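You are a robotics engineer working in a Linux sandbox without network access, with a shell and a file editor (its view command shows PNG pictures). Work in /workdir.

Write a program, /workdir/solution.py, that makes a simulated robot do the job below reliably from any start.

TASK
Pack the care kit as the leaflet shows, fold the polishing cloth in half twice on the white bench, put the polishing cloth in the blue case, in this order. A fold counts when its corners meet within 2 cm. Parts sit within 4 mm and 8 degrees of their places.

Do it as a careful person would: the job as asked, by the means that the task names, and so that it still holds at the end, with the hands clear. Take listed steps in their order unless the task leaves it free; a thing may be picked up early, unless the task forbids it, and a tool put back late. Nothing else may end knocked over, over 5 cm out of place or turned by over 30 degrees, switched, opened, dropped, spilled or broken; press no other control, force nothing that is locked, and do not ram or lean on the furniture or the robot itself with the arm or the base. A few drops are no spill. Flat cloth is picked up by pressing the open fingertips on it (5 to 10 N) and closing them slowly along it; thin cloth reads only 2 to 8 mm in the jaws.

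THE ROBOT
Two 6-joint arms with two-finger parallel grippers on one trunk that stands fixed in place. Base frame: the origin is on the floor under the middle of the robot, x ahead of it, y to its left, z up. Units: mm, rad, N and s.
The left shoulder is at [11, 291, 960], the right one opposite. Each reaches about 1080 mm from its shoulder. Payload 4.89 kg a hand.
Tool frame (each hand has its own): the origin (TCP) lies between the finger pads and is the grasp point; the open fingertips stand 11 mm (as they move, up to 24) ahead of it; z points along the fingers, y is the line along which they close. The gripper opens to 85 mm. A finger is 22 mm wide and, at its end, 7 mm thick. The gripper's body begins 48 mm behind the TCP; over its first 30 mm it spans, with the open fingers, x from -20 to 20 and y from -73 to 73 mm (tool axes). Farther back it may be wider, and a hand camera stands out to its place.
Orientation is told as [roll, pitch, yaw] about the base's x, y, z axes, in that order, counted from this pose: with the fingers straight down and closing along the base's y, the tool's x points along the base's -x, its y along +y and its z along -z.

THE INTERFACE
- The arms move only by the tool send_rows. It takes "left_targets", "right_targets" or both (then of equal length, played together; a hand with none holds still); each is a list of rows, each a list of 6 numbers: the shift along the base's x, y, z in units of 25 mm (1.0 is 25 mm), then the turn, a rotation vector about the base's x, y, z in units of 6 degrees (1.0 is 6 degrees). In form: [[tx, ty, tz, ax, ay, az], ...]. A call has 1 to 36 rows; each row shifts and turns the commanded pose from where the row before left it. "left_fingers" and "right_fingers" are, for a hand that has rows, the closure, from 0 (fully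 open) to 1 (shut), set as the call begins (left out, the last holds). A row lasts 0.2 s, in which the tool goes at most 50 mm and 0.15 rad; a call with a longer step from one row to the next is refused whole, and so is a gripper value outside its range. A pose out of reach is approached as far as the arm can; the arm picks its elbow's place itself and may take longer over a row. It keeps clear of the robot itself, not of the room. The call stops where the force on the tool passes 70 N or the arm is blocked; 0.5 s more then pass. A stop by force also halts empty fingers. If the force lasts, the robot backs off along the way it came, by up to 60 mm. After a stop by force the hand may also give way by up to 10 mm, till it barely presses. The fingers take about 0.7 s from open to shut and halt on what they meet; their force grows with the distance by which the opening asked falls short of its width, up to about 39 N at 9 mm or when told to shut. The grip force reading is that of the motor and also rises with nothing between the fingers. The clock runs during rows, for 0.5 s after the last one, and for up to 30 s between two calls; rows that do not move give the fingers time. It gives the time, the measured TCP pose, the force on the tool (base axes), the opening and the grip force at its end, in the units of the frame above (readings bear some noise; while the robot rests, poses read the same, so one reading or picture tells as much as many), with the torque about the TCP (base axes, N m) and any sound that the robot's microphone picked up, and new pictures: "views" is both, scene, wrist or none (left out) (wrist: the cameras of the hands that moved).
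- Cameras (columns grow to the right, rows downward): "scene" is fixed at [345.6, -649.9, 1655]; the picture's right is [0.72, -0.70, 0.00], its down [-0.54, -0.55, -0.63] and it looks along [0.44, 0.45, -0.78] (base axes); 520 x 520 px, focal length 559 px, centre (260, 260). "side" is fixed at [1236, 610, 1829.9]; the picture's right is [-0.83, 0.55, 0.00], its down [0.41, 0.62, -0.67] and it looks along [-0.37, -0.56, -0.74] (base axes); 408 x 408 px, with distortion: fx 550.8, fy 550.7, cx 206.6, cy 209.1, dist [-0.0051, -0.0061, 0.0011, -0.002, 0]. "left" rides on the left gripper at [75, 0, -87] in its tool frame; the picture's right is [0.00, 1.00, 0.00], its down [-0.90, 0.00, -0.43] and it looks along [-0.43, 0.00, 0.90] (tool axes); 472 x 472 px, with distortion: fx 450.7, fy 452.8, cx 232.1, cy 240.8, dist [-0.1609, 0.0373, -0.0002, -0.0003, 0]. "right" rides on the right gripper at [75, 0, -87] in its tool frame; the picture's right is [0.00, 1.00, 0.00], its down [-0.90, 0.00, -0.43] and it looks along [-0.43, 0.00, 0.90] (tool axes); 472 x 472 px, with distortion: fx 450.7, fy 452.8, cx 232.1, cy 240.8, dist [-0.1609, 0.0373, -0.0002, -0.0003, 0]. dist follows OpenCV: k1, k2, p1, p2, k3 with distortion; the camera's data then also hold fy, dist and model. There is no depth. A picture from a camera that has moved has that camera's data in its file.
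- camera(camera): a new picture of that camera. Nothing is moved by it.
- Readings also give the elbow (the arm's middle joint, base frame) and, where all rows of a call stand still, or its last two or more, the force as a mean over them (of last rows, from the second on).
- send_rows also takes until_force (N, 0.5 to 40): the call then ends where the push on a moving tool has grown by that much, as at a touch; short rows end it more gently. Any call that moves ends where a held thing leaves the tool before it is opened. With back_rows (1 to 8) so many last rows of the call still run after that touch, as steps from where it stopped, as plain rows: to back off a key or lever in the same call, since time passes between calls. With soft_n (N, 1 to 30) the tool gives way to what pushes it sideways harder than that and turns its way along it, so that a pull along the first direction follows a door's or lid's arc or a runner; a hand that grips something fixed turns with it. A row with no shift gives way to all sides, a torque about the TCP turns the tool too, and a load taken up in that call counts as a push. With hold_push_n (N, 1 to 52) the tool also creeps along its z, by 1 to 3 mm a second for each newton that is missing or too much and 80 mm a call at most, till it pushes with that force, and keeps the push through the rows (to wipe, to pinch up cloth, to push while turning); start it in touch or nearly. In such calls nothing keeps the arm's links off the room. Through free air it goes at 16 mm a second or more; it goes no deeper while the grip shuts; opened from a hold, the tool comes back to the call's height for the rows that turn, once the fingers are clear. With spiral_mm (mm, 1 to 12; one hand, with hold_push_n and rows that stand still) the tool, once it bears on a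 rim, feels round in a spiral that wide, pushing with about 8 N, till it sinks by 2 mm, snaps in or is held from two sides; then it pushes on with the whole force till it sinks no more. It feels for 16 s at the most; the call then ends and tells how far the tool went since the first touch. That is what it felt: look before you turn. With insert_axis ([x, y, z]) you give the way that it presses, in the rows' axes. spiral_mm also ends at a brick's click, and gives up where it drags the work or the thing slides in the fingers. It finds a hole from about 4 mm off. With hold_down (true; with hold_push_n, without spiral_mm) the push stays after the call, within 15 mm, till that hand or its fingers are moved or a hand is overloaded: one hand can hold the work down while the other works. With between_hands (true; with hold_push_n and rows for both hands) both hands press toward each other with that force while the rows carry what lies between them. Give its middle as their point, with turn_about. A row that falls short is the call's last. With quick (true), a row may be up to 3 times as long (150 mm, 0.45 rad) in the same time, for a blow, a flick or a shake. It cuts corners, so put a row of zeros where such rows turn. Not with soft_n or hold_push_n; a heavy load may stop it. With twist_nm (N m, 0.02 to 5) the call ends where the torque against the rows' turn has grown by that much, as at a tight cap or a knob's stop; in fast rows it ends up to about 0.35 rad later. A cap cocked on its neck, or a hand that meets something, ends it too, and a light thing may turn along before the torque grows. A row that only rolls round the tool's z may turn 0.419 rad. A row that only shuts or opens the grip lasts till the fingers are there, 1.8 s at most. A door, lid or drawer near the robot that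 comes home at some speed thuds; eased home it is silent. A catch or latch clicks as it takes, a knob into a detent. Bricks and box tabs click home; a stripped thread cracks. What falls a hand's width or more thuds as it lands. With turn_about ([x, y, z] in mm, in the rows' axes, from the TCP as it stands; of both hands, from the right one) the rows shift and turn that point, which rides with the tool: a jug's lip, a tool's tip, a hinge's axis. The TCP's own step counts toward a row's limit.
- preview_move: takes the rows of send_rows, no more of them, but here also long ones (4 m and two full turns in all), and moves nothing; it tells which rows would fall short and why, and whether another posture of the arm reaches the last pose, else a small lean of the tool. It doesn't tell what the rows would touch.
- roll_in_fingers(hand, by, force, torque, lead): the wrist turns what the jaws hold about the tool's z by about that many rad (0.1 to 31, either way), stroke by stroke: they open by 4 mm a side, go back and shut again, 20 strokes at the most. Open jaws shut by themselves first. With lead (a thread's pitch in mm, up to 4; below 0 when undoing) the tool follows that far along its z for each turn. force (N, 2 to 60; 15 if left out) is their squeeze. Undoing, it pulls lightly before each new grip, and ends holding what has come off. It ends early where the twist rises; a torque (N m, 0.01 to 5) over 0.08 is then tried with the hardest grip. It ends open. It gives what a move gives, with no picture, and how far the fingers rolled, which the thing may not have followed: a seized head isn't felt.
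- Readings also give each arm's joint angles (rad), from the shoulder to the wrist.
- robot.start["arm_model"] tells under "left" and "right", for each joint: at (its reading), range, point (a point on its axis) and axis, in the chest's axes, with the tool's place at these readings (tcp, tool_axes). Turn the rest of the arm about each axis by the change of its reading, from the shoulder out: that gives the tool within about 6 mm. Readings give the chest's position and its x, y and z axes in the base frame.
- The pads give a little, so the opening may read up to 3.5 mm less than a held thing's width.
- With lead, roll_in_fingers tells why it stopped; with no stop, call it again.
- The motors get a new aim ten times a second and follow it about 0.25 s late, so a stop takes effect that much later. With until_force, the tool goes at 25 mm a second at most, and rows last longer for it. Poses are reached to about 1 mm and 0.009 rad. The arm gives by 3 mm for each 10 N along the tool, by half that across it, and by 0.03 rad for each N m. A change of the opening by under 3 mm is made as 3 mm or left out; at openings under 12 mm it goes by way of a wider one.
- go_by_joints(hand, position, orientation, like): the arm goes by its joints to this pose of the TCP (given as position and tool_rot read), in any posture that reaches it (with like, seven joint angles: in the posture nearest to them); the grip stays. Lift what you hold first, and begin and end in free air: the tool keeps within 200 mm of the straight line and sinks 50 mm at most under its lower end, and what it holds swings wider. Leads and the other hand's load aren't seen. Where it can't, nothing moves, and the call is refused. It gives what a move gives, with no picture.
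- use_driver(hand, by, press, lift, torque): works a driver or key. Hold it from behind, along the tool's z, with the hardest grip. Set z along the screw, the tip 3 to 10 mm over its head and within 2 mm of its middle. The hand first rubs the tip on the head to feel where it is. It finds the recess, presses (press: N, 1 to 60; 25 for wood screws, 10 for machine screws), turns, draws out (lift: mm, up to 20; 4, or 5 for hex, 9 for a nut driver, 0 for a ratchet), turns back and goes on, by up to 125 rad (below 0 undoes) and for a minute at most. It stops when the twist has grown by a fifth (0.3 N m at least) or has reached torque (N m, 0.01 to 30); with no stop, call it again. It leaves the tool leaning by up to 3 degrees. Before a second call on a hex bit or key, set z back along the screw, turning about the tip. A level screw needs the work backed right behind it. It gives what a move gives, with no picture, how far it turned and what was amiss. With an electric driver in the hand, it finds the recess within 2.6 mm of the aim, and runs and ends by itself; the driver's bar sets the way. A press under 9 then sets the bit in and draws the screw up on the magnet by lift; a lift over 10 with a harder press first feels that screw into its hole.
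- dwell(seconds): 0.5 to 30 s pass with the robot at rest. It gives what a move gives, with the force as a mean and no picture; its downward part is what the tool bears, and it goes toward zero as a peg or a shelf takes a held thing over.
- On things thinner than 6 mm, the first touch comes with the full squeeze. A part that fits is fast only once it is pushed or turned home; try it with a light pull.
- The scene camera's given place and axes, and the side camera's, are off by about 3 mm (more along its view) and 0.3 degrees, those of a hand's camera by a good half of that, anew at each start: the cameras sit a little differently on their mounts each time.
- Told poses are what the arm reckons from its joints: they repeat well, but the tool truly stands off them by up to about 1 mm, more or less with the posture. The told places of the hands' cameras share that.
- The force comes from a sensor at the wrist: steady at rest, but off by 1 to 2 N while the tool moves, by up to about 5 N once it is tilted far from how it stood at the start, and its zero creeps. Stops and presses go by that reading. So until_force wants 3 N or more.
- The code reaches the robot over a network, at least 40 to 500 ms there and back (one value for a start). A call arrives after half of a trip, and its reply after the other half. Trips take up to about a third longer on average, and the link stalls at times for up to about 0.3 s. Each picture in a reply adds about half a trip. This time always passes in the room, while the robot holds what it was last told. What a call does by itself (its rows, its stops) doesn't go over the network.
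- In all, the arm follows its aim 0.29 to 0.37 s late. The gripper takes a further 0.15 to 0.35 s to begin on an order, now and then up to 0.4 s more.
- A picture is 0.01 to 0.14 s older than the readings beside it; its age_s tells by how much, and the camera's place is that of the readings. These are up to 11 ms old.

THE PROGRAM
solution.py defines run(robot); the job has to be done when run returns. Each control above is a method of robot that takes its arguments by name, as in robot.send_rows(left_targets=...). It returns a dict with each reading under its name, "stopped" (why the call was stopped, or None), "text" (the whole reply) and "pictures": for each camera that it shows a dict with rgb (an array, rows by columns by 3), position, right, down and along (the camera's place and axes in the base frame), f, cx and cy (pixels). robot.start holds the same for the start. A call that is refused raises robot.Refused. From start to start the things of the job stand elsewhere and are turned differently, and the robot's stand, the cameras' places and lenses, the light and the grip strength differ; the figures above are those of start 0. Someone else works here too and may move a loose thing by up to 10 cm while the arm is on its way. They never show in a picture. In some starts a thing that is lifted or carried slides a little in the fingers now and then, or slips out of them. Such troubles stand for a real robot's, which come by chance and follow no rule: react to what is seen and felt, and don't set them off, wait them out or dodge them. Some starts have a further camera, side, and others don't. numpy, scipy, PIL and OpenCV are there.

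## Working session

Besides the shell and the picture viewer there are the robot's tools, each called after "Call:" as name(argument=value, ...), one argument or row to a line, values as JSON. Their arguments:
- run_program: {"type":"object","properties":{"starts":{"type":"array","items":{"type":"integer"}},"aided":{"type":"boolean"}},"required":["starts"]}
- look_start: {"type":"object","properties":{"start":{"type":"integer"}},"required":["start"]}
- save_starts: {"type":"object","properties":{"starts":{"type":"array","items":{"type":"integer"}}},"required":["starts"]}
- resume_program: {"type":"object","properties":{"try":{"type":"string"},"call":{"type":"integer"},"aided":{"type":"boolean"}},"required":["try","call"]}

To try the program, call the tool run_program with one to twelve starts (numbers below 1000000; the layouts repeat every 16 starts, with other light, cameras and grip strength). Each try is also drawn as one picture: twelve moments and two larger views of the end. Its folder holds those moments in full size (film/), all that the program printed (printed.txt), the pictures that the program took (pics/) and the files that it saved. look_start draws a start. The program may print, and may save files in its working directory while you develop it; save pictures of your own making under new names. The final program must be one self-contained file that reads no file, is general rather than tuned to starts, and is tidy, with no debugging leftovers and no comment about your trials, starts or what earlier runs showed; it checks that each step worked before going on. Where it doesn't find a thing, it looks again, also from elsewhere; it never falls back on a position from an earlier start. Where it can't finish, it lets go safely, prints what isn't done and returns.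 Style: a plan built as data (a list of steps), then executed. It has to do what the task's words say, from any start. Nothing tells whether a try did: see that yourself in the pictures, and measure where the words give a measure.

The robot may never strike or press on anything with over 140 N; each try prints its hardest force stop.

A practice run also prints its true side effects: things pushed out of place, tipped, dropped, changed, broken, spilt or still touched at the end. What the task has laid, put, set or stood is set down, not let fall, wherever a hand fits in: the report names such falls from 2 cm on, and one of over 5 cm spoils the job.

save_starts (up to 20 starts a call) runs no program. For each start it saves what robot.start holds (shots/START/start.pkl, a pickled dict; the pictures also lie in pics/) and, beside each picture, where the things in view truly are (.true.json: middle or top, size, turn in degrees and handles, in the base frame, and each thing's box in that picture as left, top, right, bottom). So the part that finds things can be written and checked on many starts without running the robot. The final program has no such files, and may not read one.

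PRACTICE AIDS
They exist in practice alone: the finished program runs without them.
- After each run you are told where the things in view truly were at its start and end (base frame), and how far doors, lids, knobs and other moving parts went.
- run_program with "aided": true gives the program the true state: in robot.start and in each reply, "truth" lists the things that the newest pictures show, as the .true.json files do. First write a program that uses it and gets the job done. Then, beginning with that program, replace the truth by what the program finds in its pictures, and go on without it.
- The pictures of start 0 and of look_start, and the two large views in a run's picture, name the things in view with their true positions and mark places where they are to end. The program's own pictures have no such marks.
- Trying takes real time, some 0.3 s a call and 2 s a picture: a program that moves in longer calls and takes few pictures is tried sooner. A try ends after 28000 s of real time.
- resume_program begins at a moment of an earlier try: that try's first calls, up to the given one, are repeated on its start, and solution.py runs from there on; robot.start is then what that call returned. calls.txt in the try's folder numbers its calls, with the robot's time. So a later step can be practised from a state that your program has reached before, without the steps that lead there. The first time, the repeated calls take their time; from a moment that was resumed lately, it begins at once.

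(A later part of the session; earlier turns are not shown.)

```bash
cd /workdir && cat src/c_kit.py
```

```text
# ---------------------------------------------------------------- the kit

BENCH = 740.0
CASE_HALF = np.array([135.0, 145.0])
CASE_FLOOR = BENCH + 4
CASE_RIM = BENCH + 24
INSERT_TOP = BENCH + 20
INSERT_FROM = 81.0
HOLE_ROW = 112.0


@dataclass(frozen=True)
class Part:
    """A part's bands are (bottom z, radius, top z, radius, colour, sides), from the bottom up."""
    name: str
    hole_x: float
    hole: float
    width: float
    tips: float
    symmetry: int
    bands: tuple

    @property
    def height(self):
        return self.bands[-1][2]

    @property
    def radius(self):
        return max(band[1] for band in self.bands)

    @property
    def colours(self):
        return sorted({band[4] for band in self.bands} - {"pale"})

    @property
    def hexagonal(self):
        return self.symmetry == 6

    @property
    def sunk(self):
        """What shows of the part when it sits in its hole."""
        depth = INSERT_TOP - CASE_FLOOR
        return replace(self, bands=tuple((max(band[0], depth), *band[1:]) for band in self.bands if band[2] > depth))


KIT = (
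    Part("glass cleaner bottle", -107.5, 32.0, 30.0, 22.0, 0,
         ((0, 14.6, 18.6, 14.6, "cyan", 36), (18.6, 14.6, 46.4, 14.6, "pale", 36), (46.4, 14.6, 54.6, 14.6, "cyan", 36),
          (54.6, 14.6, 62.8, 6.6, "cyan", 36), (62.8, 9, 76.5, 9, "pale", 36))),
    Part("brass gland", -64.5, 24.0, 26.0, 19.5, 6,
         ((0, 10.3, 18.2, 10.3, "yellow", 36), (18.2, 14.7, 22.5, 14.7, "yellow", 6), (22.5, 11, 29.4, 11, "yellow", 36),
          (29.4, 14.7, 39, 14.7, "yellow", 6), (39, 6.3, 39, 6.3, "black", 36))),
    Part("grease tub", -21.5, 37.0, 36.0, 22.5, 1,
         ((0, 17.3, 30, 17.3, "pale", 36), (30, 18, 36.7, 18, "red", 36))),
    Part("stopping plug", 21.5, 21.0, 23.0, 18.5, 6,
         ((0, 9.2, 18.7, 9.2, "black", 36), (18.7, 13.2, 29.7, 13.2, "black", 6))),
    Part("drying capsule", 64.5, 28.0, 26.0, 20.0, 0,
         ((0, 11.9, 14.1, 11.9, "green", 36), (14.1, 11.9, 32.4, 11.9, "pale", 36), (32.4, 11.9, 35.1, 11.9, "green", 36),
          (35.1, 11.9, 42.5, 12.8, "pale", 36))),
    Part("touch-up paint pot", 107.5, 31.0, 29.5, 20.0, 0,
         ((0, 13.7, 16.2, 13.7, "amber", 36), (16.2, 13.7, 30.7, 13.7, "pale", 36), (30.7, 13.7, 35.9, 13.7, "amber", 36),
          (35.9, 15, 36, 15, "pale", 36), (38.3, 11.3, 38.3, 11.3, "amber", 36))),
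)


@dataclass
class Sighting:
    """Where a part is: the middle of its foot, its axes and how well the picture bears that out."""
    foot: np.ndarray
    axes: np.ndarray
    score: float = 0.0

    @property
    def yaw(self):
        return bearing(self.axes[:, 0])

    @property
    def upright(self):
        return self.axes[2, 2] > 0.9


def draw_part(view, part, foot, axes, margin):
    """How the part would look: the corner of a patch of the picture, and each colour's cover of it."""
    outlines = [view.project(foot + np.vstack([ring(r0, z0, sides), ring(r1, z1, sides)]) @ axes.T)
                for z0, r0, z1, r1, _, sides in part.bands]
    everything = np.vstack(outlines)
    corner = np.floor(everything.min(0)).astype(int) - margin
    size = np.ceil(everything.max(0)).astype(int) + margin - corner
    if size.max() > 2 * len(view.rgb):
        return corner, None
    fine = 3
    canvas = np.full(size[::-1] * fine, -1, np.int8)
    eye = (view.position - foot) @ axes[:, 2]
    for k in sorted(range(len(outlines)), key=lambda k: -abs((part.bands[k][0] + part.bands[k][2]) / 2 - eye)):
        colour = part.bands[k][4]
        hull = cv2.convexHull(np.int32(((outlines[k] - corner + 0.5) * fine - 0.5) * 16))
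        cv2.fillConvexPoly(canvas, hull, part.colours.index(colour) if colour in part.colours else 9, shift=4)
    return corner, [cv2.resize(np.float32(canvas == k), tuple(size), interpolation=cv2.INTER_AREA)
                    for k in range(len(part.colours))]


def patch(image, corner, size):
    """A piece of an image, with zeros where it runs over the border."""
    shift = np.float32([[1, 0, -corner[0]], [0, 1, -corner[1]]])
    return cv2.warpAffine(image, shift, (int(size[0]), int(size[1])), flags=cv2.INTER_NEAREST)


def summit(scores):
    """The highest score, and its column and row to a fraction."""
    row, column = np.unravel_index(np.argmax(scores), scores.shape)
    place = np.array([column, row], float)
    for axis, line in enumerate((scores[row], scores[:, column])):
        k = int(place[axis])
        if 0 < k < len(line) - 1:
            place[axis] += 0.5 * (line[k + 1] - line[k - 1]) / max(2 * line[k] - line[k - 1] - line[k + 1], 1e-9)
    return float(scores[row, column]), place


def match_part(view, part, foot, axes, reach, blur):
    """Slides the drawn part over the picture by up to reach (mm): the best score and the shift in pixels."""
    scale = view.scale(foot + axes[:, 2] * part.height / 2)
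    sigma, reach = blur * scale, int(reach * scale) + 1
    corner, covers = draw_part(view, part, foot, axes, int(2.5 * sigma))
    if covers is None:
        return 0.0, np.zeros(2)
    size = np.array(covers[0].shape[::-1]) + 2 * reach
    clear = patch(view.clear, corner - reach, size)
    agreed = seen = expected = whole = 0
    for name, cover in zip(part.colours, covers):
        image = patch(view.colour(name), corner - reach, size) * clear
        detail = (image - cv2.GaussianBlur(image, (0, 0), sigma)
                  / np.maximum(cv2.GaussianBlur(clear, (0, 0), sigma), 1e-3)) * clear
        wanted = cover - cv2.GaussianBlur(cover, (0, 0), sigma)
        around = np.float32(cv2.GaussianBlur(sum(covers), (0, 0), sigma) > 0.08)
        agreed += cv2.matchTemplate(detail, wanted, cv2.TM_CCORR)
        seen += cv2.matchTemplate(detail ** 2, around, cv2.TM_CCORR)
        expected += cv2.matchTemplate(clear, wanted ** 2, cv2.TM_CCORR)
        whole += float((wanted ** 2).sum())
    expected = np.maximum(expected, 0.6 * whole + 1e-6)
    score, place = summit(agreed / np.sqrt(expected * np.maximum(seen, 0.5 * expected)))
    return score, place - reach


def fit_part(view, part, guess, reach, blur=2.0):
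    """Moves a sighting over its level to where the picture fits best."""
    lift = guess.axes[:, 2] * part.height * 0.7
    score, shift = match_part(view, part, guess.foot, guess.axes, reach, blur)
    middle = guess.foot + lift
    moved = at(view.locate(view.project(middle) + shift, middle[2]), middle[2])
    return Sighting(moved - lift, guess.axes, score)


def lid_text_yaw(view, part, foot):
    """The direction in which the two lines of text on a lid run; the upper line is the shorter."""
    steps = np.arange(-14, 14.1, 0.25)
    points = grid(steps, steps, part.height)
    ink = ramp(view.sample(view.rgb[..., 1], foot + points), 0.4, 0.8) * (np.hypot(*points.T[:2]) < 14)
    xy, ink = points[..., :2].reshape(-1, 2), ink.ravel() + 1e-9
    xy = xy - np.average(xy, 0, ink)
    yaws = np.radians(np.arange(0, 180, 1.0))
    rows = [np.histogram(xy @ heading(yaw + math.pi / 2), 280, (-14, 14), weights=ink)[0] for yaw in yaws]
    yaw = yaws[np.argmax((ndimage.gaussian_filter1d(rows, 3.0, axis=1) ** 2).sum(1))]
    upper_is_longer = (ink * (xy @ heading(yaw)) ** 2) @ (xy @ heading(yaw + math.pi / 2)) > 0
    return yaw + math.pi * upper_is_longer


def refine_part(view, part, guess, reach):
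    """The exact place and turn of an upright part from a close view."""
    best = fit_part(view, part, fit_part(view, part, guess, reach, 4.0), 3.0)
    if part.hexagonal:
        yaws = np.radians(np.arange(0, 60, 5))
        scores = np.array([fit_part(view, part, Sighting(best.foot, turn(yaw * UP)), 2.0).score for yaw in yaws])
        best.axes = turn(np.angle(scores @ np.exp(6j * yaws)) / 6 * UP)
    best = fit_part(view, part, best, 2.0)
    if part.symmetry == 1:
        best.axes = turn(lid_text_yaw(view, part, best.foot) * UP)
    return best


def blobs(view, part):
    """Pixels around which there is about as much of the part's colour as the part has."""
    image = sum(view.colour(name) for name in part.colours[-1:]) * view.clear
    sigma = 7.0 * view.focal[0] / max(view.position[2] - BENCH, 100.0)
    response = cv2.GaussianBlur(image, (0, 0), 0.7 * sigma) - cv2.GaussianBlur(image, (0, 0), 2 * sigma)
    peaks = np.argwhere((response == ndimage.maximum_filter(response, int(3 * sigma))) & (response > 0.015))
    return [peak[::-1] for peak in sorted(peaks, key=lambda peak: -response[tuple(peak)])[:25]]


def upright_sightings(view, part):
    """Every place in a picture at which the part might be standing."""
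    found = []
    for pixel in blobs(view, part):
        xy = view.locate(pixel, BENCH + part.height / 2)
        if dist(xy, view.position[:2]) < 1.3 * (view.position[2] - BENCH):
            rough = fit_part(view, part, Sighting(at(xy, BENCH), np.eye(3)), 25.0, 4.0)
            if rough.score > 0.4:
                found.append(fit_part(view, part, rough, 4.0, 4.0))
    return found


class Case(Frame):
    """The case's middle and turn. Its row of holes runs along its x, on the side of its +y."""

    def hole(self, part):
        return self.place(part.hole_x, HOLE_ROW)


def mosaic(views, name, points):
    """A colour's mean over the views that show each of the points, and whether any does."""
    total = sum(view.sample(view.colour(name) * view.clear, points) for view in views)
    count = sum(view.sample(view.clear, points) for view in views)
    return total / np.maximum(count, 1e-3), count > 0.5


def find_case(views):
    """The blue tray with the pale insert along one side; None if no picture shows it."""
    step, half = 3.0, 72
    xs, ys = np.arange(100, 1400, step), np.arange(-1000, 700, step)
    blue, seen = (np.float32(image) for image in mosaic(views, "blue", grid(xs, ys, BENCH + 12)))
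    offsets = grid(*[np.arange(-half, half + 1) * step] * 2, 0)
    best = (0.0, None)
    for yaw in np.radians(np.arange(0, 360, 3)):
        local = Case(np.zeros(2), yaw).local(offsets)
        inside = (np.abs(local) < CASE_HALF).all(-1)
        insert = (np.abs(local) < CASE_HALF - 7).all(-1) & (local[..., 1] > INSERT_FROM)
        pattern = np.float32(inside - 0.75 * insert)
        gain = 2 * cv2.matchTemplate(blue, pattern, cv2.TM_CCORR) - cv2.matchTemplate(seen, pattern ** 2, cv2.TM_CCORR)
        score, (column, row) = summit(gain / (pattern ** 2).sum())
        if score > best[0]:
            best = (score, Case(np.array([xs[0] + (row + half) * step, ys[0] + (column + half) * step]), yaw))
    return best[1] if best[0] > 0.5 else None


def hole_rims(view, case, parts, reach):
    """For each of these parts' holes, the rays to where the pale insert begins around it."""
    rims = []
    offsets = np.arange(-reach, reach + 0.01, 0.2)
    spokes = ring(1.0, 0, 40)
    for part in parts:
        centre = at(case.hole(part), INSERT_TOP)
        points = centre + spokes[:, None] * (part.hole / 2 + offsets)[None, :, None]
        slope = ndimage.gaussian_filter1d(view.sample(view.rgb[..., 0], points), 2.5, axis=1, order=1) * 5
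        found = []
        for spoke, line, clear in zip(spokes, slope, view.sample(view.clear, points)):
            strength, (k, _) = summit(line[None] * (clear > 0.99))
            if strength > 0.1 and 1 < k < len(line) - 2 and clear[max(int(k) - 6, 0):int(k) + 7].min() > 0.99:
                found.append(centre + spoke * (part.hole / 2 - reach + 0.2 * k))
        if len(found) >= 8:
            rims.append((part, view.rays(view.project(np.array(found)))))
    return rims


def rim_errors(view, case, rims):
    return np.concatenate([np.zeros(0)] + [np.linalg.norm(view.meet(rays, INSERT_TOP) - case.hole(part), axis=1)
                                           - part.hole / 2 for part, rays in rims])


def fit_case(view, case, parts, reaches=(9.0, 4.0, 2.0)):
    """The case's exact pose from the rims of empty holes, and how many whole rims bear it out."""
    pivot = np.mean([part.hole_x for part in parts]), HOLE_ROW

    def moved(change):
        turned = Case(np.zeros(2), case.yaw + change[2] / 100)
        return Case(case.place(*pivot) + change[:2] - turned.place(*pivot), turned.yaw)

    for reach in reaches:
        rims = hole_rims(view, case, parts, reach)
        if not rims:
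            return case, 0.0
        case = moved(least_squares(lambda c: np.r_[rim_errors(view, moved(c), rims), 0.3 * c[2]], np.zeros(3),
                                   loss="cauchy", f_scale=reach / 5).x)
    return case, float((np.abs(rim_errors(view, case, rims)) < 0.7).sum() / 40)


def calibrate_mount(views, case):
    """How the hand camera really sits: the mount with which all views agree on the holes."""
    fits = [(view, *fit_case(view, case, KIT)) for view in views]
    sights = [(view, hole_rims(view, seen, KIT, 2.0)) for view, seen, support in fits if support > 1.5]
    if len(sights) < 3:
        return None

    def errors(values):
        pose = Case(case.xy + values[6:8], case.yaw + values[8] / 100)
        for view, _ in sights:
            view.remount(values[:6] * [1, 1, 1, 0.002, 0.002, 0.002])
        return np.concatenate([rim_errors(view, pose, rims) for view, rims in sights] + [values[:6] * 1.0])

    values = least_squares(errors, np.zeros(9), loss="soft_l1", f_scale=1.0).x
    return values[:6] * [1, 1, 1, 0.002, 0.002, 0.002], Case(case.xy + values[6:8], case.yaw + values[8] / 100)
```

```bash
cd /workdir && cat src/d_pack.py
```

```text
# ---------------------------------------------------------------- what the robot knows

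PACKER = "right"
TRAVEL = BENCH + 135
PARKED = {"left": np.array([400.0, 450.0, 1050.0]), "right": np.array([400.0, -480.0, 1050.0])}
LOOKOUTS = [(380, -430, 0.12), (360, -130, 0.12), (640, -110, 0.05), (660, -400, 0.0)]
FURTHER_LOOKOUTS = [(330, -280, -0.1), (520, -640, 0.0), (560, -260, 0.2), (480, 80, 0.05)]


class Cell:
    """The robot and what it has seen of the bench so far."""

    def __init__(self, robot):
        self.rig = Rig(robot)
        self.white = {}
        self.mount = {hand: np.zeros(6) for hand in HANDS}
        self.case = None
        self.edge = None
        self.parts = {}
        self.packed = []

    def look(self, camera):
        if camera in HANDS:
            self.rig.stay([camera], views="wrist")
            picture = self.rig.reply["pictures"][camera]
        else:
            picture = self.rig.robot.camera(camera=camera)["pictures"][camera]
        white = self.white.setdefault(camera, bench_colour(picture))
        view = View(picture, white, self.mount.get(camera, np.zeros(6)))
        if camera in HANDS:
            view.hide_fingers(*self.rig.pose(camera), self.rig.opening(camera))
        return view

    def travel(self, hand, p, axes, opening=None):
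        """Goes to a pose over the top of everything on the bench."""
        rig = self.rig
        if rig.aim[hand][0][2] < TRAVEL - 1:
            rig.move(hand, at(rig.aim[hand][0], TRAVEL))
        arrived = rig.move(hand, at(p, max(p[2], TRAVEL)), axes, opening=opening)
        return arrived and (p[2] >= TRAVEL or rig.move(hand, p, axes))

    def look_at(self, hand, target, distance, yaw=0.0, lean=0.0, opening=None):
        """A picture of a point; yaw counts from the outward direction, and the hand leans to reach."""
        reach = self.rig.reach[hand]
        for more in np.arange(0, 0.9, 0.1):
            p, axes = aimed(target, distance + 100 * more, reach.outward(target) + yaw, lean + more)
            if min(reach.slack(p, axes), reach.slack(at(p, max(p[2], TRAVEL)), axes)) > 0:
                break
            yaw *= 0.8
        self.travel(hand, p, axes, opening)
        return self.look(hand)

    def ground(self, xy):
        """The height of what lies under points: the bench, or the case's floor, insert or rim."""
        local = self.case.local(xy)
        outside = (np.abs(local) - CASE_HALF).max(-1)
        return np.select([outside > 0, outside > -5, local[..., 1] > INSERT_FROM], [BENCH, CASE_RIM, INSERT_TOP], CASE_FLOOR)

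    def seat(self, part):
        return Sighting(at(self.case.hole(part), CASE_FLOOR), turn(self.case.yaw * UP))

    def others(self, part):
        return [(other, self.seat(other) if other in self.packed else self.parts[other])
                for other in KIT if other is not part and (other in self.packed or other in self.parts)]

    def empty_holes(self):
        return [part for part in KIT if part not in self.packed]


def hide_part(view, part, sighting):
    for z0, r0, z1, r1, _, _ in part.bands:
        view.hide(sighting.foot + np.vstack([ring(r0 + 1, z0), ring(r1 + 1, z1)]) @ sighting.axes.T, 1)


def best_sighting(cell, views, part):
    """The place of a loose part on which the pictures agree best; None if they don't show it."""
    best = Sighting(None, None, 0.5)
    for view in views:
        for found in upright_sightings(view, part):
            if cell.ground(found.foot) > BENCH and part.colours == ["black"] and found.score < 0.75:
                continue
            elsewhere = [fit_part(other, part, found, 8.0, 4.0).score for other in views
                         if other is not view and other.shows(found.foot + UP * part.height / 2)]
            found.score = 0.6 * found.score + 0.4 * max(elsewhere, default=0.5)
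            best = max(best, found, key=lambda sighting: sighting.score)
    return best if best.foot is not None else None


def survey(cell, wanted):
    """Looks over the bench for the case and the loose parts, from more places if one is missing."""
    views = []
    for lookouts in (LOOKOUTS, FURTHER_LOOKOUTS):
        for x, y, lean in lookouts:
            cell.travel(PACKER, np.array([x, y, BENCH + 360.0]), tool(0, lean), MAX_OPENING)
            views.append(cell.look(PACKER))
        case = find_case(views)
        if case is None:
            continue
        if cell.case is None or dist(case.xy, cell.case.xy) > 12 or abs(wrap(case.yaw - cell.case.yaw)) > 0.08:
            cell.case = case
        found = {part: best_sighting(cell, views, part) for part in cell.empty_holes()}
        cell.parts = {part: sighting for part, sighting in found.items() if sighting}
        if all(part in cell.parts for part in wanted):
            break
    if cell.case is None:
        raise Trouble("the blue case was not found")


def calibrate(cell):
    """Looks at the row of holes from all round, for its exact place and for the camera's mount."""
    for _ in range(3):
        middle = at(cell.case.place(0, HOLE_ROW), INSERT_TOP)
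        views = [cell.look_at(PACKER, middle, distance, yaw, lean) for yaw, distance, lean in
                 ((-1.5, 300, -0.1), (-1.5, 215, 0), (0, 215, 0), (1.5, 215, 0), (1.5, 300, -0.1))]
        result = calibrate_mount(views, cell.case)
        if result:
            cell.mount[PACKER], cell.case = result
            return
        survey(cell, [])
    raise Trouble("the holes of the case were not found")


def follow_case(cell):
    """Finds the case anew, near where it was."""
    for yaw in (0.0, 0.9, -0.9):
        rough = find_case([cell.look_at(PACKER, at(cell.case.xy, BENCH), 480, yaw, -0.2)])
        if rough is None:
            continue
        holes = cell.empty_holes() or KIT
        view = cell.look_at(PACKER, at(rough.hole(holes[len(holes) // 2]), INSERT_TOP), 260, yaw, -0.2)
        case, support = fit_case(view, rough, holes)
        if support > 0.5:
            cell.case = case
            return
    raise Trouble("the blue case was lost from sight")


# ---------------------------------------------------------------- holding a part

@dataclass
class Grip:
    """A held part's foot and axes in the tool frame."""
    foot: np.ndarray
    axes: np.ndarray

    @classmethod
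    def between(cls, pose, sighting):
        return cls(pose[1].T @ (sighting.foot - pose[0]), pose[1].T @ sighting.axes)

    def part_at(self, pose):
        return Sighting(pose[0] + pose[1] @ self.foot, pose[1] @ self.axes)

    def tool_for(self, sighting):
        axes = sighting.axes @ self.axes.T
        return sighting.foot - axes @ self.foot, axes


@lru_cache
def hand_points(opening):
    """Points on the fingers, the gripper's body and its camera, in the tool frame."""
    def box(*spans):
        return np.stack(np.meshgrid(*[np.linspace(a, b, n) for a, b, n in spans]), -1).reshape(-1, 3)

    inner, tip = opening / 2, tip_ahead(opening)
    finger = np.vstack([box((-11, 11, 5), (inner, inner + 8, 2), (tip - 36, tip, 5)),
                        box((-16, 16, 5), (inner + 3, inner + 26, 4), (-48, tip - 40, 3))])
    return np.vstack([finger, finger * [1, -1, 1], box((-36, 36, 7), (-36, 36, 7), (-110, -50, 2)),
                      box((-20, 20, 4), (-73, 73, 13), (-78, -48, 2)), box((40, 102, 6), (-26, 26, 5), (-115, -66, 3)),
                      box((-72, -40, 3), (-16, 16, 3), (-115, -70, 2))])


def clearance(cell, part, points):
    """The least gap between points and the bench, the case and the other parts."""
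    local = cell.case.local(points)
    outside = (np.abs(local) - CASE_HALF).max(-1)
    z = points[:, 2]
    gaps = [z - BENCH + 4, np.maximum(np.abs(outside + 2.5) - 2.5, z - CASE_RIM + 2), np.maximum(outside, z - CASE_FLOOR + 4),
            np.maximum(np.maximum(outside, INSERT_FROM - local[:, 1]), z - INSERT_TOP + 2)]
    for other, sighting in cell.others(part):
        own = (points - sighting.foot) @ sighting.axes
        gaps.append(np.maximum(np.hypot(own[:, 0], own[:, 1]) - other.radius,
                               np.abs(own[:, 2] - other.height / 2) - other.height / 2))
    return float(np.min(gaps))


def pose_cost(cell, part, pose, opening):
    """How awkward a pose of the packing hand is; infinite if out of reach or too close to something."""
    reach, (p, axes) = cell.rig.reach[PACKER], pose
    if min(reach.slack(p, axes), reach.slack(at(p, TRAVEL + 20), axes)) < 0:
        return math.inf
    gap = clearance(cell, part, p + hand_points(opening) @ axes.T)
    return math.inf if gap < 1.5 else 12 / gap + 0.25 * reach.joints(p, axes)[2] ** 2


def grasp_pose(part, sighting, yaw, lean):
    """The tool around an upright part, the lower edge of its fingertips at the part's grasp height."""
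    axes = tool(yaw, lean)
    height = part.tips + 11 * abs(math.sin(lean)) + 8 * math.cos(lean)
    return sighting.foot + UP * height - axes[:, 2] * (tip_ahead(part.width) - 8), axes


def turned_seats(cell, part):
    """The ways in which a part may sit in its hole, each with a price for straying from the leaflet."""
    seat = cell.seat(part)
    if part.hexagonal:
        turns = [(k * math.pi / 3, 0.0) for k in range(6)]
    elif part.symmetry == 1:
        turns = [(0.0, 0.0), (math.pi, 20.0)]
    else:
        turns = [(k * math.pi / 12, 0.0) for k in range(24)]
    return [(Sighting(seat.foot, turn(angle * UP) @ seat.axes), price) for angle, price in turns]


def best_placing(cell, part, grip, goals):
    """The cost and the goal of the easiest way to set a held part down."""
    return min(((price + pose_cost(cell, part, grip.tool_for(goal), part.width + 8), goal) for goal, price in goals),
               key=lambda option: option[0])


def plan_grasp(cell, part, sighting, goals):
    """The yaw, lean and opening with which to take an upright part to one of the goals; None if none will do."""
    yaws = sighting.yaw + (np.arange(6) * math.pi / 3 + math.pi / 6 if part.hexagonal else np.arange(24) * math.pi / 12)
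    for lean in (0.0, 0.12, 0.24, 0.36, 0.5):
        options = []
        for yaw in yaws:
            pose = grasp_pose(part, sighting, yaw, lean)
            cost, opening = min((pose_cost(cell, part, pose, part.width + spare) + price, part.width + spare)
                                for spare, price in ((18, 0.0), (10, 1.0)))
            if cost < math.inf:
                options.append((cost + best_placing(cell, part, Grip.between(pose, sighting), goals)[0], yaw, lean, opening))
        if options and min(options)[0] < math.inf:
            return min(options)[1:]
    return None


def approach_part(cell, part):
    """A close look at a loose part and its neighbours; searches for it if it is no longer there."""
    for attempt in range(4):
        if part in cell.parts:
            guess = cell.parts[part]
            view = cell.look_at(PACKER, guess.foot + UP * 15, 240, 0.0, 0.05, MAX_OPENING)
            close = refine_part(view, part, guess, 25.0)
            if close.score > 0.5:
                for other in cell.empty_holes():
                    near = [found for found in upright_sightings(view, other) if found.score > 0.65]
                    if near:
                        cell.parts[other] = max(near, key=lambda found: found.score)
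                cell.parts[part] = close
                return close
            del cell.parts[part]
            if attempt == 0:
                found = best_sighting(cell, [cell.look_at(PACKER, guess.foot, 420, yaw, 0.1) for yaw in (-0.4, 0.4)], part)
                if found:
                    cell.parts[part] = found
                    continue
        survey(cell, [part])
    raise Trouble(f"the {part.name} was not found")


def take(cell, part, sighting, yaw, lean, opening):
    """Closes the fingers on an upright part. Gives the grip, or None if the part was not where it had been."""
    rig = cell.rig
    rise = UP * (part.height - part.tips + 14)
    p, axes = grasp_pose(part, sighting, yaw, lean)
    cell.travel(PACKER, p + rise, axes, opening)
    close = refine_part(cell.look(PACKER), part, sighting, 6.0)
    dbg('pre', close.foot - sighting.foot, close.score, np.degrees(wrap(close.yaw - sighting.yaw, math.pi / 3)))
    if close.score < 0.45 or dist(close.foot, sighting.foot) > 5:
        return None
    if part.hexagonal:
        yaw += wrap(close.yaw - sighting.yaw, math.pi / 3)
    p, axes = grasp_pose(part, close, yaw, lean)
    rig.move(PACKER, p + rise * 0.8, axes)
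    if not rig.move(PACKER, p, axes, 5.0, until_force=6.0):
        rig.shift(PACKER, rise)
        return None
    last = fit_part(cell.look(PACKER), part, close, 5.0)
    dbg('at', last.foot - close.foot, last.score, rig.pose(PACKER)[0] - p)
    if last.score < 0.4 or dist(last.foot, close.foot) > 3:
        return None
    rig.stay([PACKER], 1, {PACKER: 0.0})
    dbg('width', rig.opening(PACKER) - part.width, rig.reply['right_gripper_force'], rig.force(PACKER))
    if not -4.5 < rig.opening(PACKER) - part.width < 1.5:
        rig.stay([PACKER], 1, {PACKER: opening})
        return None
    grip = Grip.between(rig.pose(PACKER), Sighting((last.foot + close.foot) / 2, close.axes))
    grip.foot[1] = 0.0
    return grip


def holds(cell, part):
    return cell.rig.opening(PACKER) > part.width - 8


def carry(cell, part, grip, goal, above):
    """Takes a held part, no higher than needed, to a height above a goal. Tells whether it is still held."""
    rig = cell.rig
    start, end = rig.aim[PACKER], grip.tool_for(goal)
    body = np.vstack([hand_points(part.width), grip.foot + ring(part.radius + 4, 0, 12) @ grip.axes.T])
    offset = start[0][2] - grip.part_at(start).foot[2]
    for level in np.arange(CASE_RIM + 14, BENCH + 130, 8.0):
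        ends = (at(start[0], level + offset), start[1]), (at(end[0], level + offset), end[1])
        way = rig.sweep(PACKER, *ends)[0]
        if all(clearance(cell, part, p + body @ axes.T) > 11 for p, axes in map(way, np.linspace(0, 1, 40))):
            break
    for p, axes in (*ends, (end[0] + UP * above, end[1])):
        rig.move(PACKER, p, axes, 30.0)
        if rig.reply['stopped']: dbg('carry', rig.reply['stopped'], rig.opening(PACKER))
        if not holds(cell, part):
            return False
    return True


def steer(cell, grip, foot):
    """Brings the foot of a held part to a point, trimming off what the arm falls short by."""
    rig = cell.rig
    for _ in range(2):
        error = foot - grip.part_at(rig.pose(PACKER)).foot
        if np.hypot(*error[:2]) < 0.6 and abs(error[2]) < 1.5:
            break
        rig.shift(PACKER, error, 15.0)


def review_grip(cell, part, grip):
    """Looks at the held part, which may have slid down in the fingers. Gives the grip and the picture."""
    view = cell.look(PACKER)
    pose = cell.rig.pose(PACKER)
    held = grip.part_at(pose)
    fits = [fit_part(view, part, Sighting(held.foot - UP * drop, held.axes), 4.0, 3.0) for drop in np.arange(-4, 26)]
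    seen = max(fits, key=lambda fit: fit.score - 0.1 * dist(fit.foot[:2], held.foot[:2]))
    dbg('held', seen.foot - held.foot, seen.score)
    if seen.score > 0.35 and abs(seen.foot[2] - held.foot[2]) > 1.5:
        grip = Grip.between(pose, Sighting(at(held.foot, seen.foot[2]), held.axes))
    for other, sighting in cell.others(part) + [(part, grip.part_at(pose))]:
        hide_part(view, other, sighting)
    return grip, view


def insert(cell, part, grip):
    """Takes a held part to its hole and lowers it in. Tells whether it stands on the case's floor."""
    rig = cell.rig
    depth = lambda: grip.part_at(rig.pose(PACKER)).foot[2] - CASE_FLOOR
    for attempt in range(4):
        cost, goal = best_placing(cell, part, grip, turned_seats(cell, part))
        if cost == math.inf or not carry(cell, part, grip, goal, INSERT_TOP - CASE_FLOOR + 28):
            return False
        grip, view = review_grip(cell, part, grip)
        dev_held(cell, part, grip, view)
        case, support = fit_case(view, cell.case, cell.empty_holes(), (4.0, 2.0))
        dbg('hole', case.hole(part) - cell.case.hole(part), support)
        if support > 0.3 or attempt > 1:
            steer(cell, grip, at(case.hole(part) if support > 0.3 else goal.foot, INSERT_TOP + 4))
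            rig.shift(PACKER, -UP * (depth() + 2), 2.5, until_force=4.0)
            dbg('down', depth(), bool(rig.reply['stopped']), rig.force(PACKER))
            if depth() > 3:
                grip, _ = review_grip(cell, part, grip)
            if depth() > 6:
                rig.stay([PACKER], 4, hold_push_n=8.0, spiral_mm=4.0, insert_axis=[0, 0, -1])
                dbg('spiral', depth())
            if depth() <= 6 or not holds(cell, part):
                return holds(cell, part)
            rig.shift(PACKER, UP * 25, 12.0)
        follow_case(cell)
    return False


def release(cell, part):
    rig = cell.rig
    rig.stay([PACKER], 1, {PACKER: part.width + 8})
    rig.shift(PACKER, UP * (part.height - part.tips + 12), 12.0)


def seated(cell, part, view):
    seat = cell.seat(part)
    seen = refine_part(view, part.sunk, seat, 6.0)
    dbg('seated', seen.foot - seat.foot, seen.score, np.degrees(wrap(seen.yaw - seat.yaw, math.pi / 3)))
    return seen.score > 0.4 and dist(seen.foot, seat.foot) < 3.5


def pack(cell, part):
    """Puts one part into its hole and checks that it sits there."""
    for _ in range(6):
        sighting = approach_part(cell, part)
        plan = plan_grasp(cell, part, sighting, turned_seats(cell, part))
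        dbg(part.name, sighting.foot, sighting.score, plan)
        if plan is None:
            raise Trouble("no grasp")
        grip = take(cell, part, sighting, *plan)
        if grip is None:
            continue
        if not insert(cell, part, grip):
            dbg('LOST', cell.rig.reply['stopped']); dev_truth(cell, part)
            continue
        release(cell, part)
        if seated(cell, part, cell.look(PACKER)) or True:
            cell.packed.append(part)
            return
    raise Trouble(f"the {part.name} is not in its hole")
```

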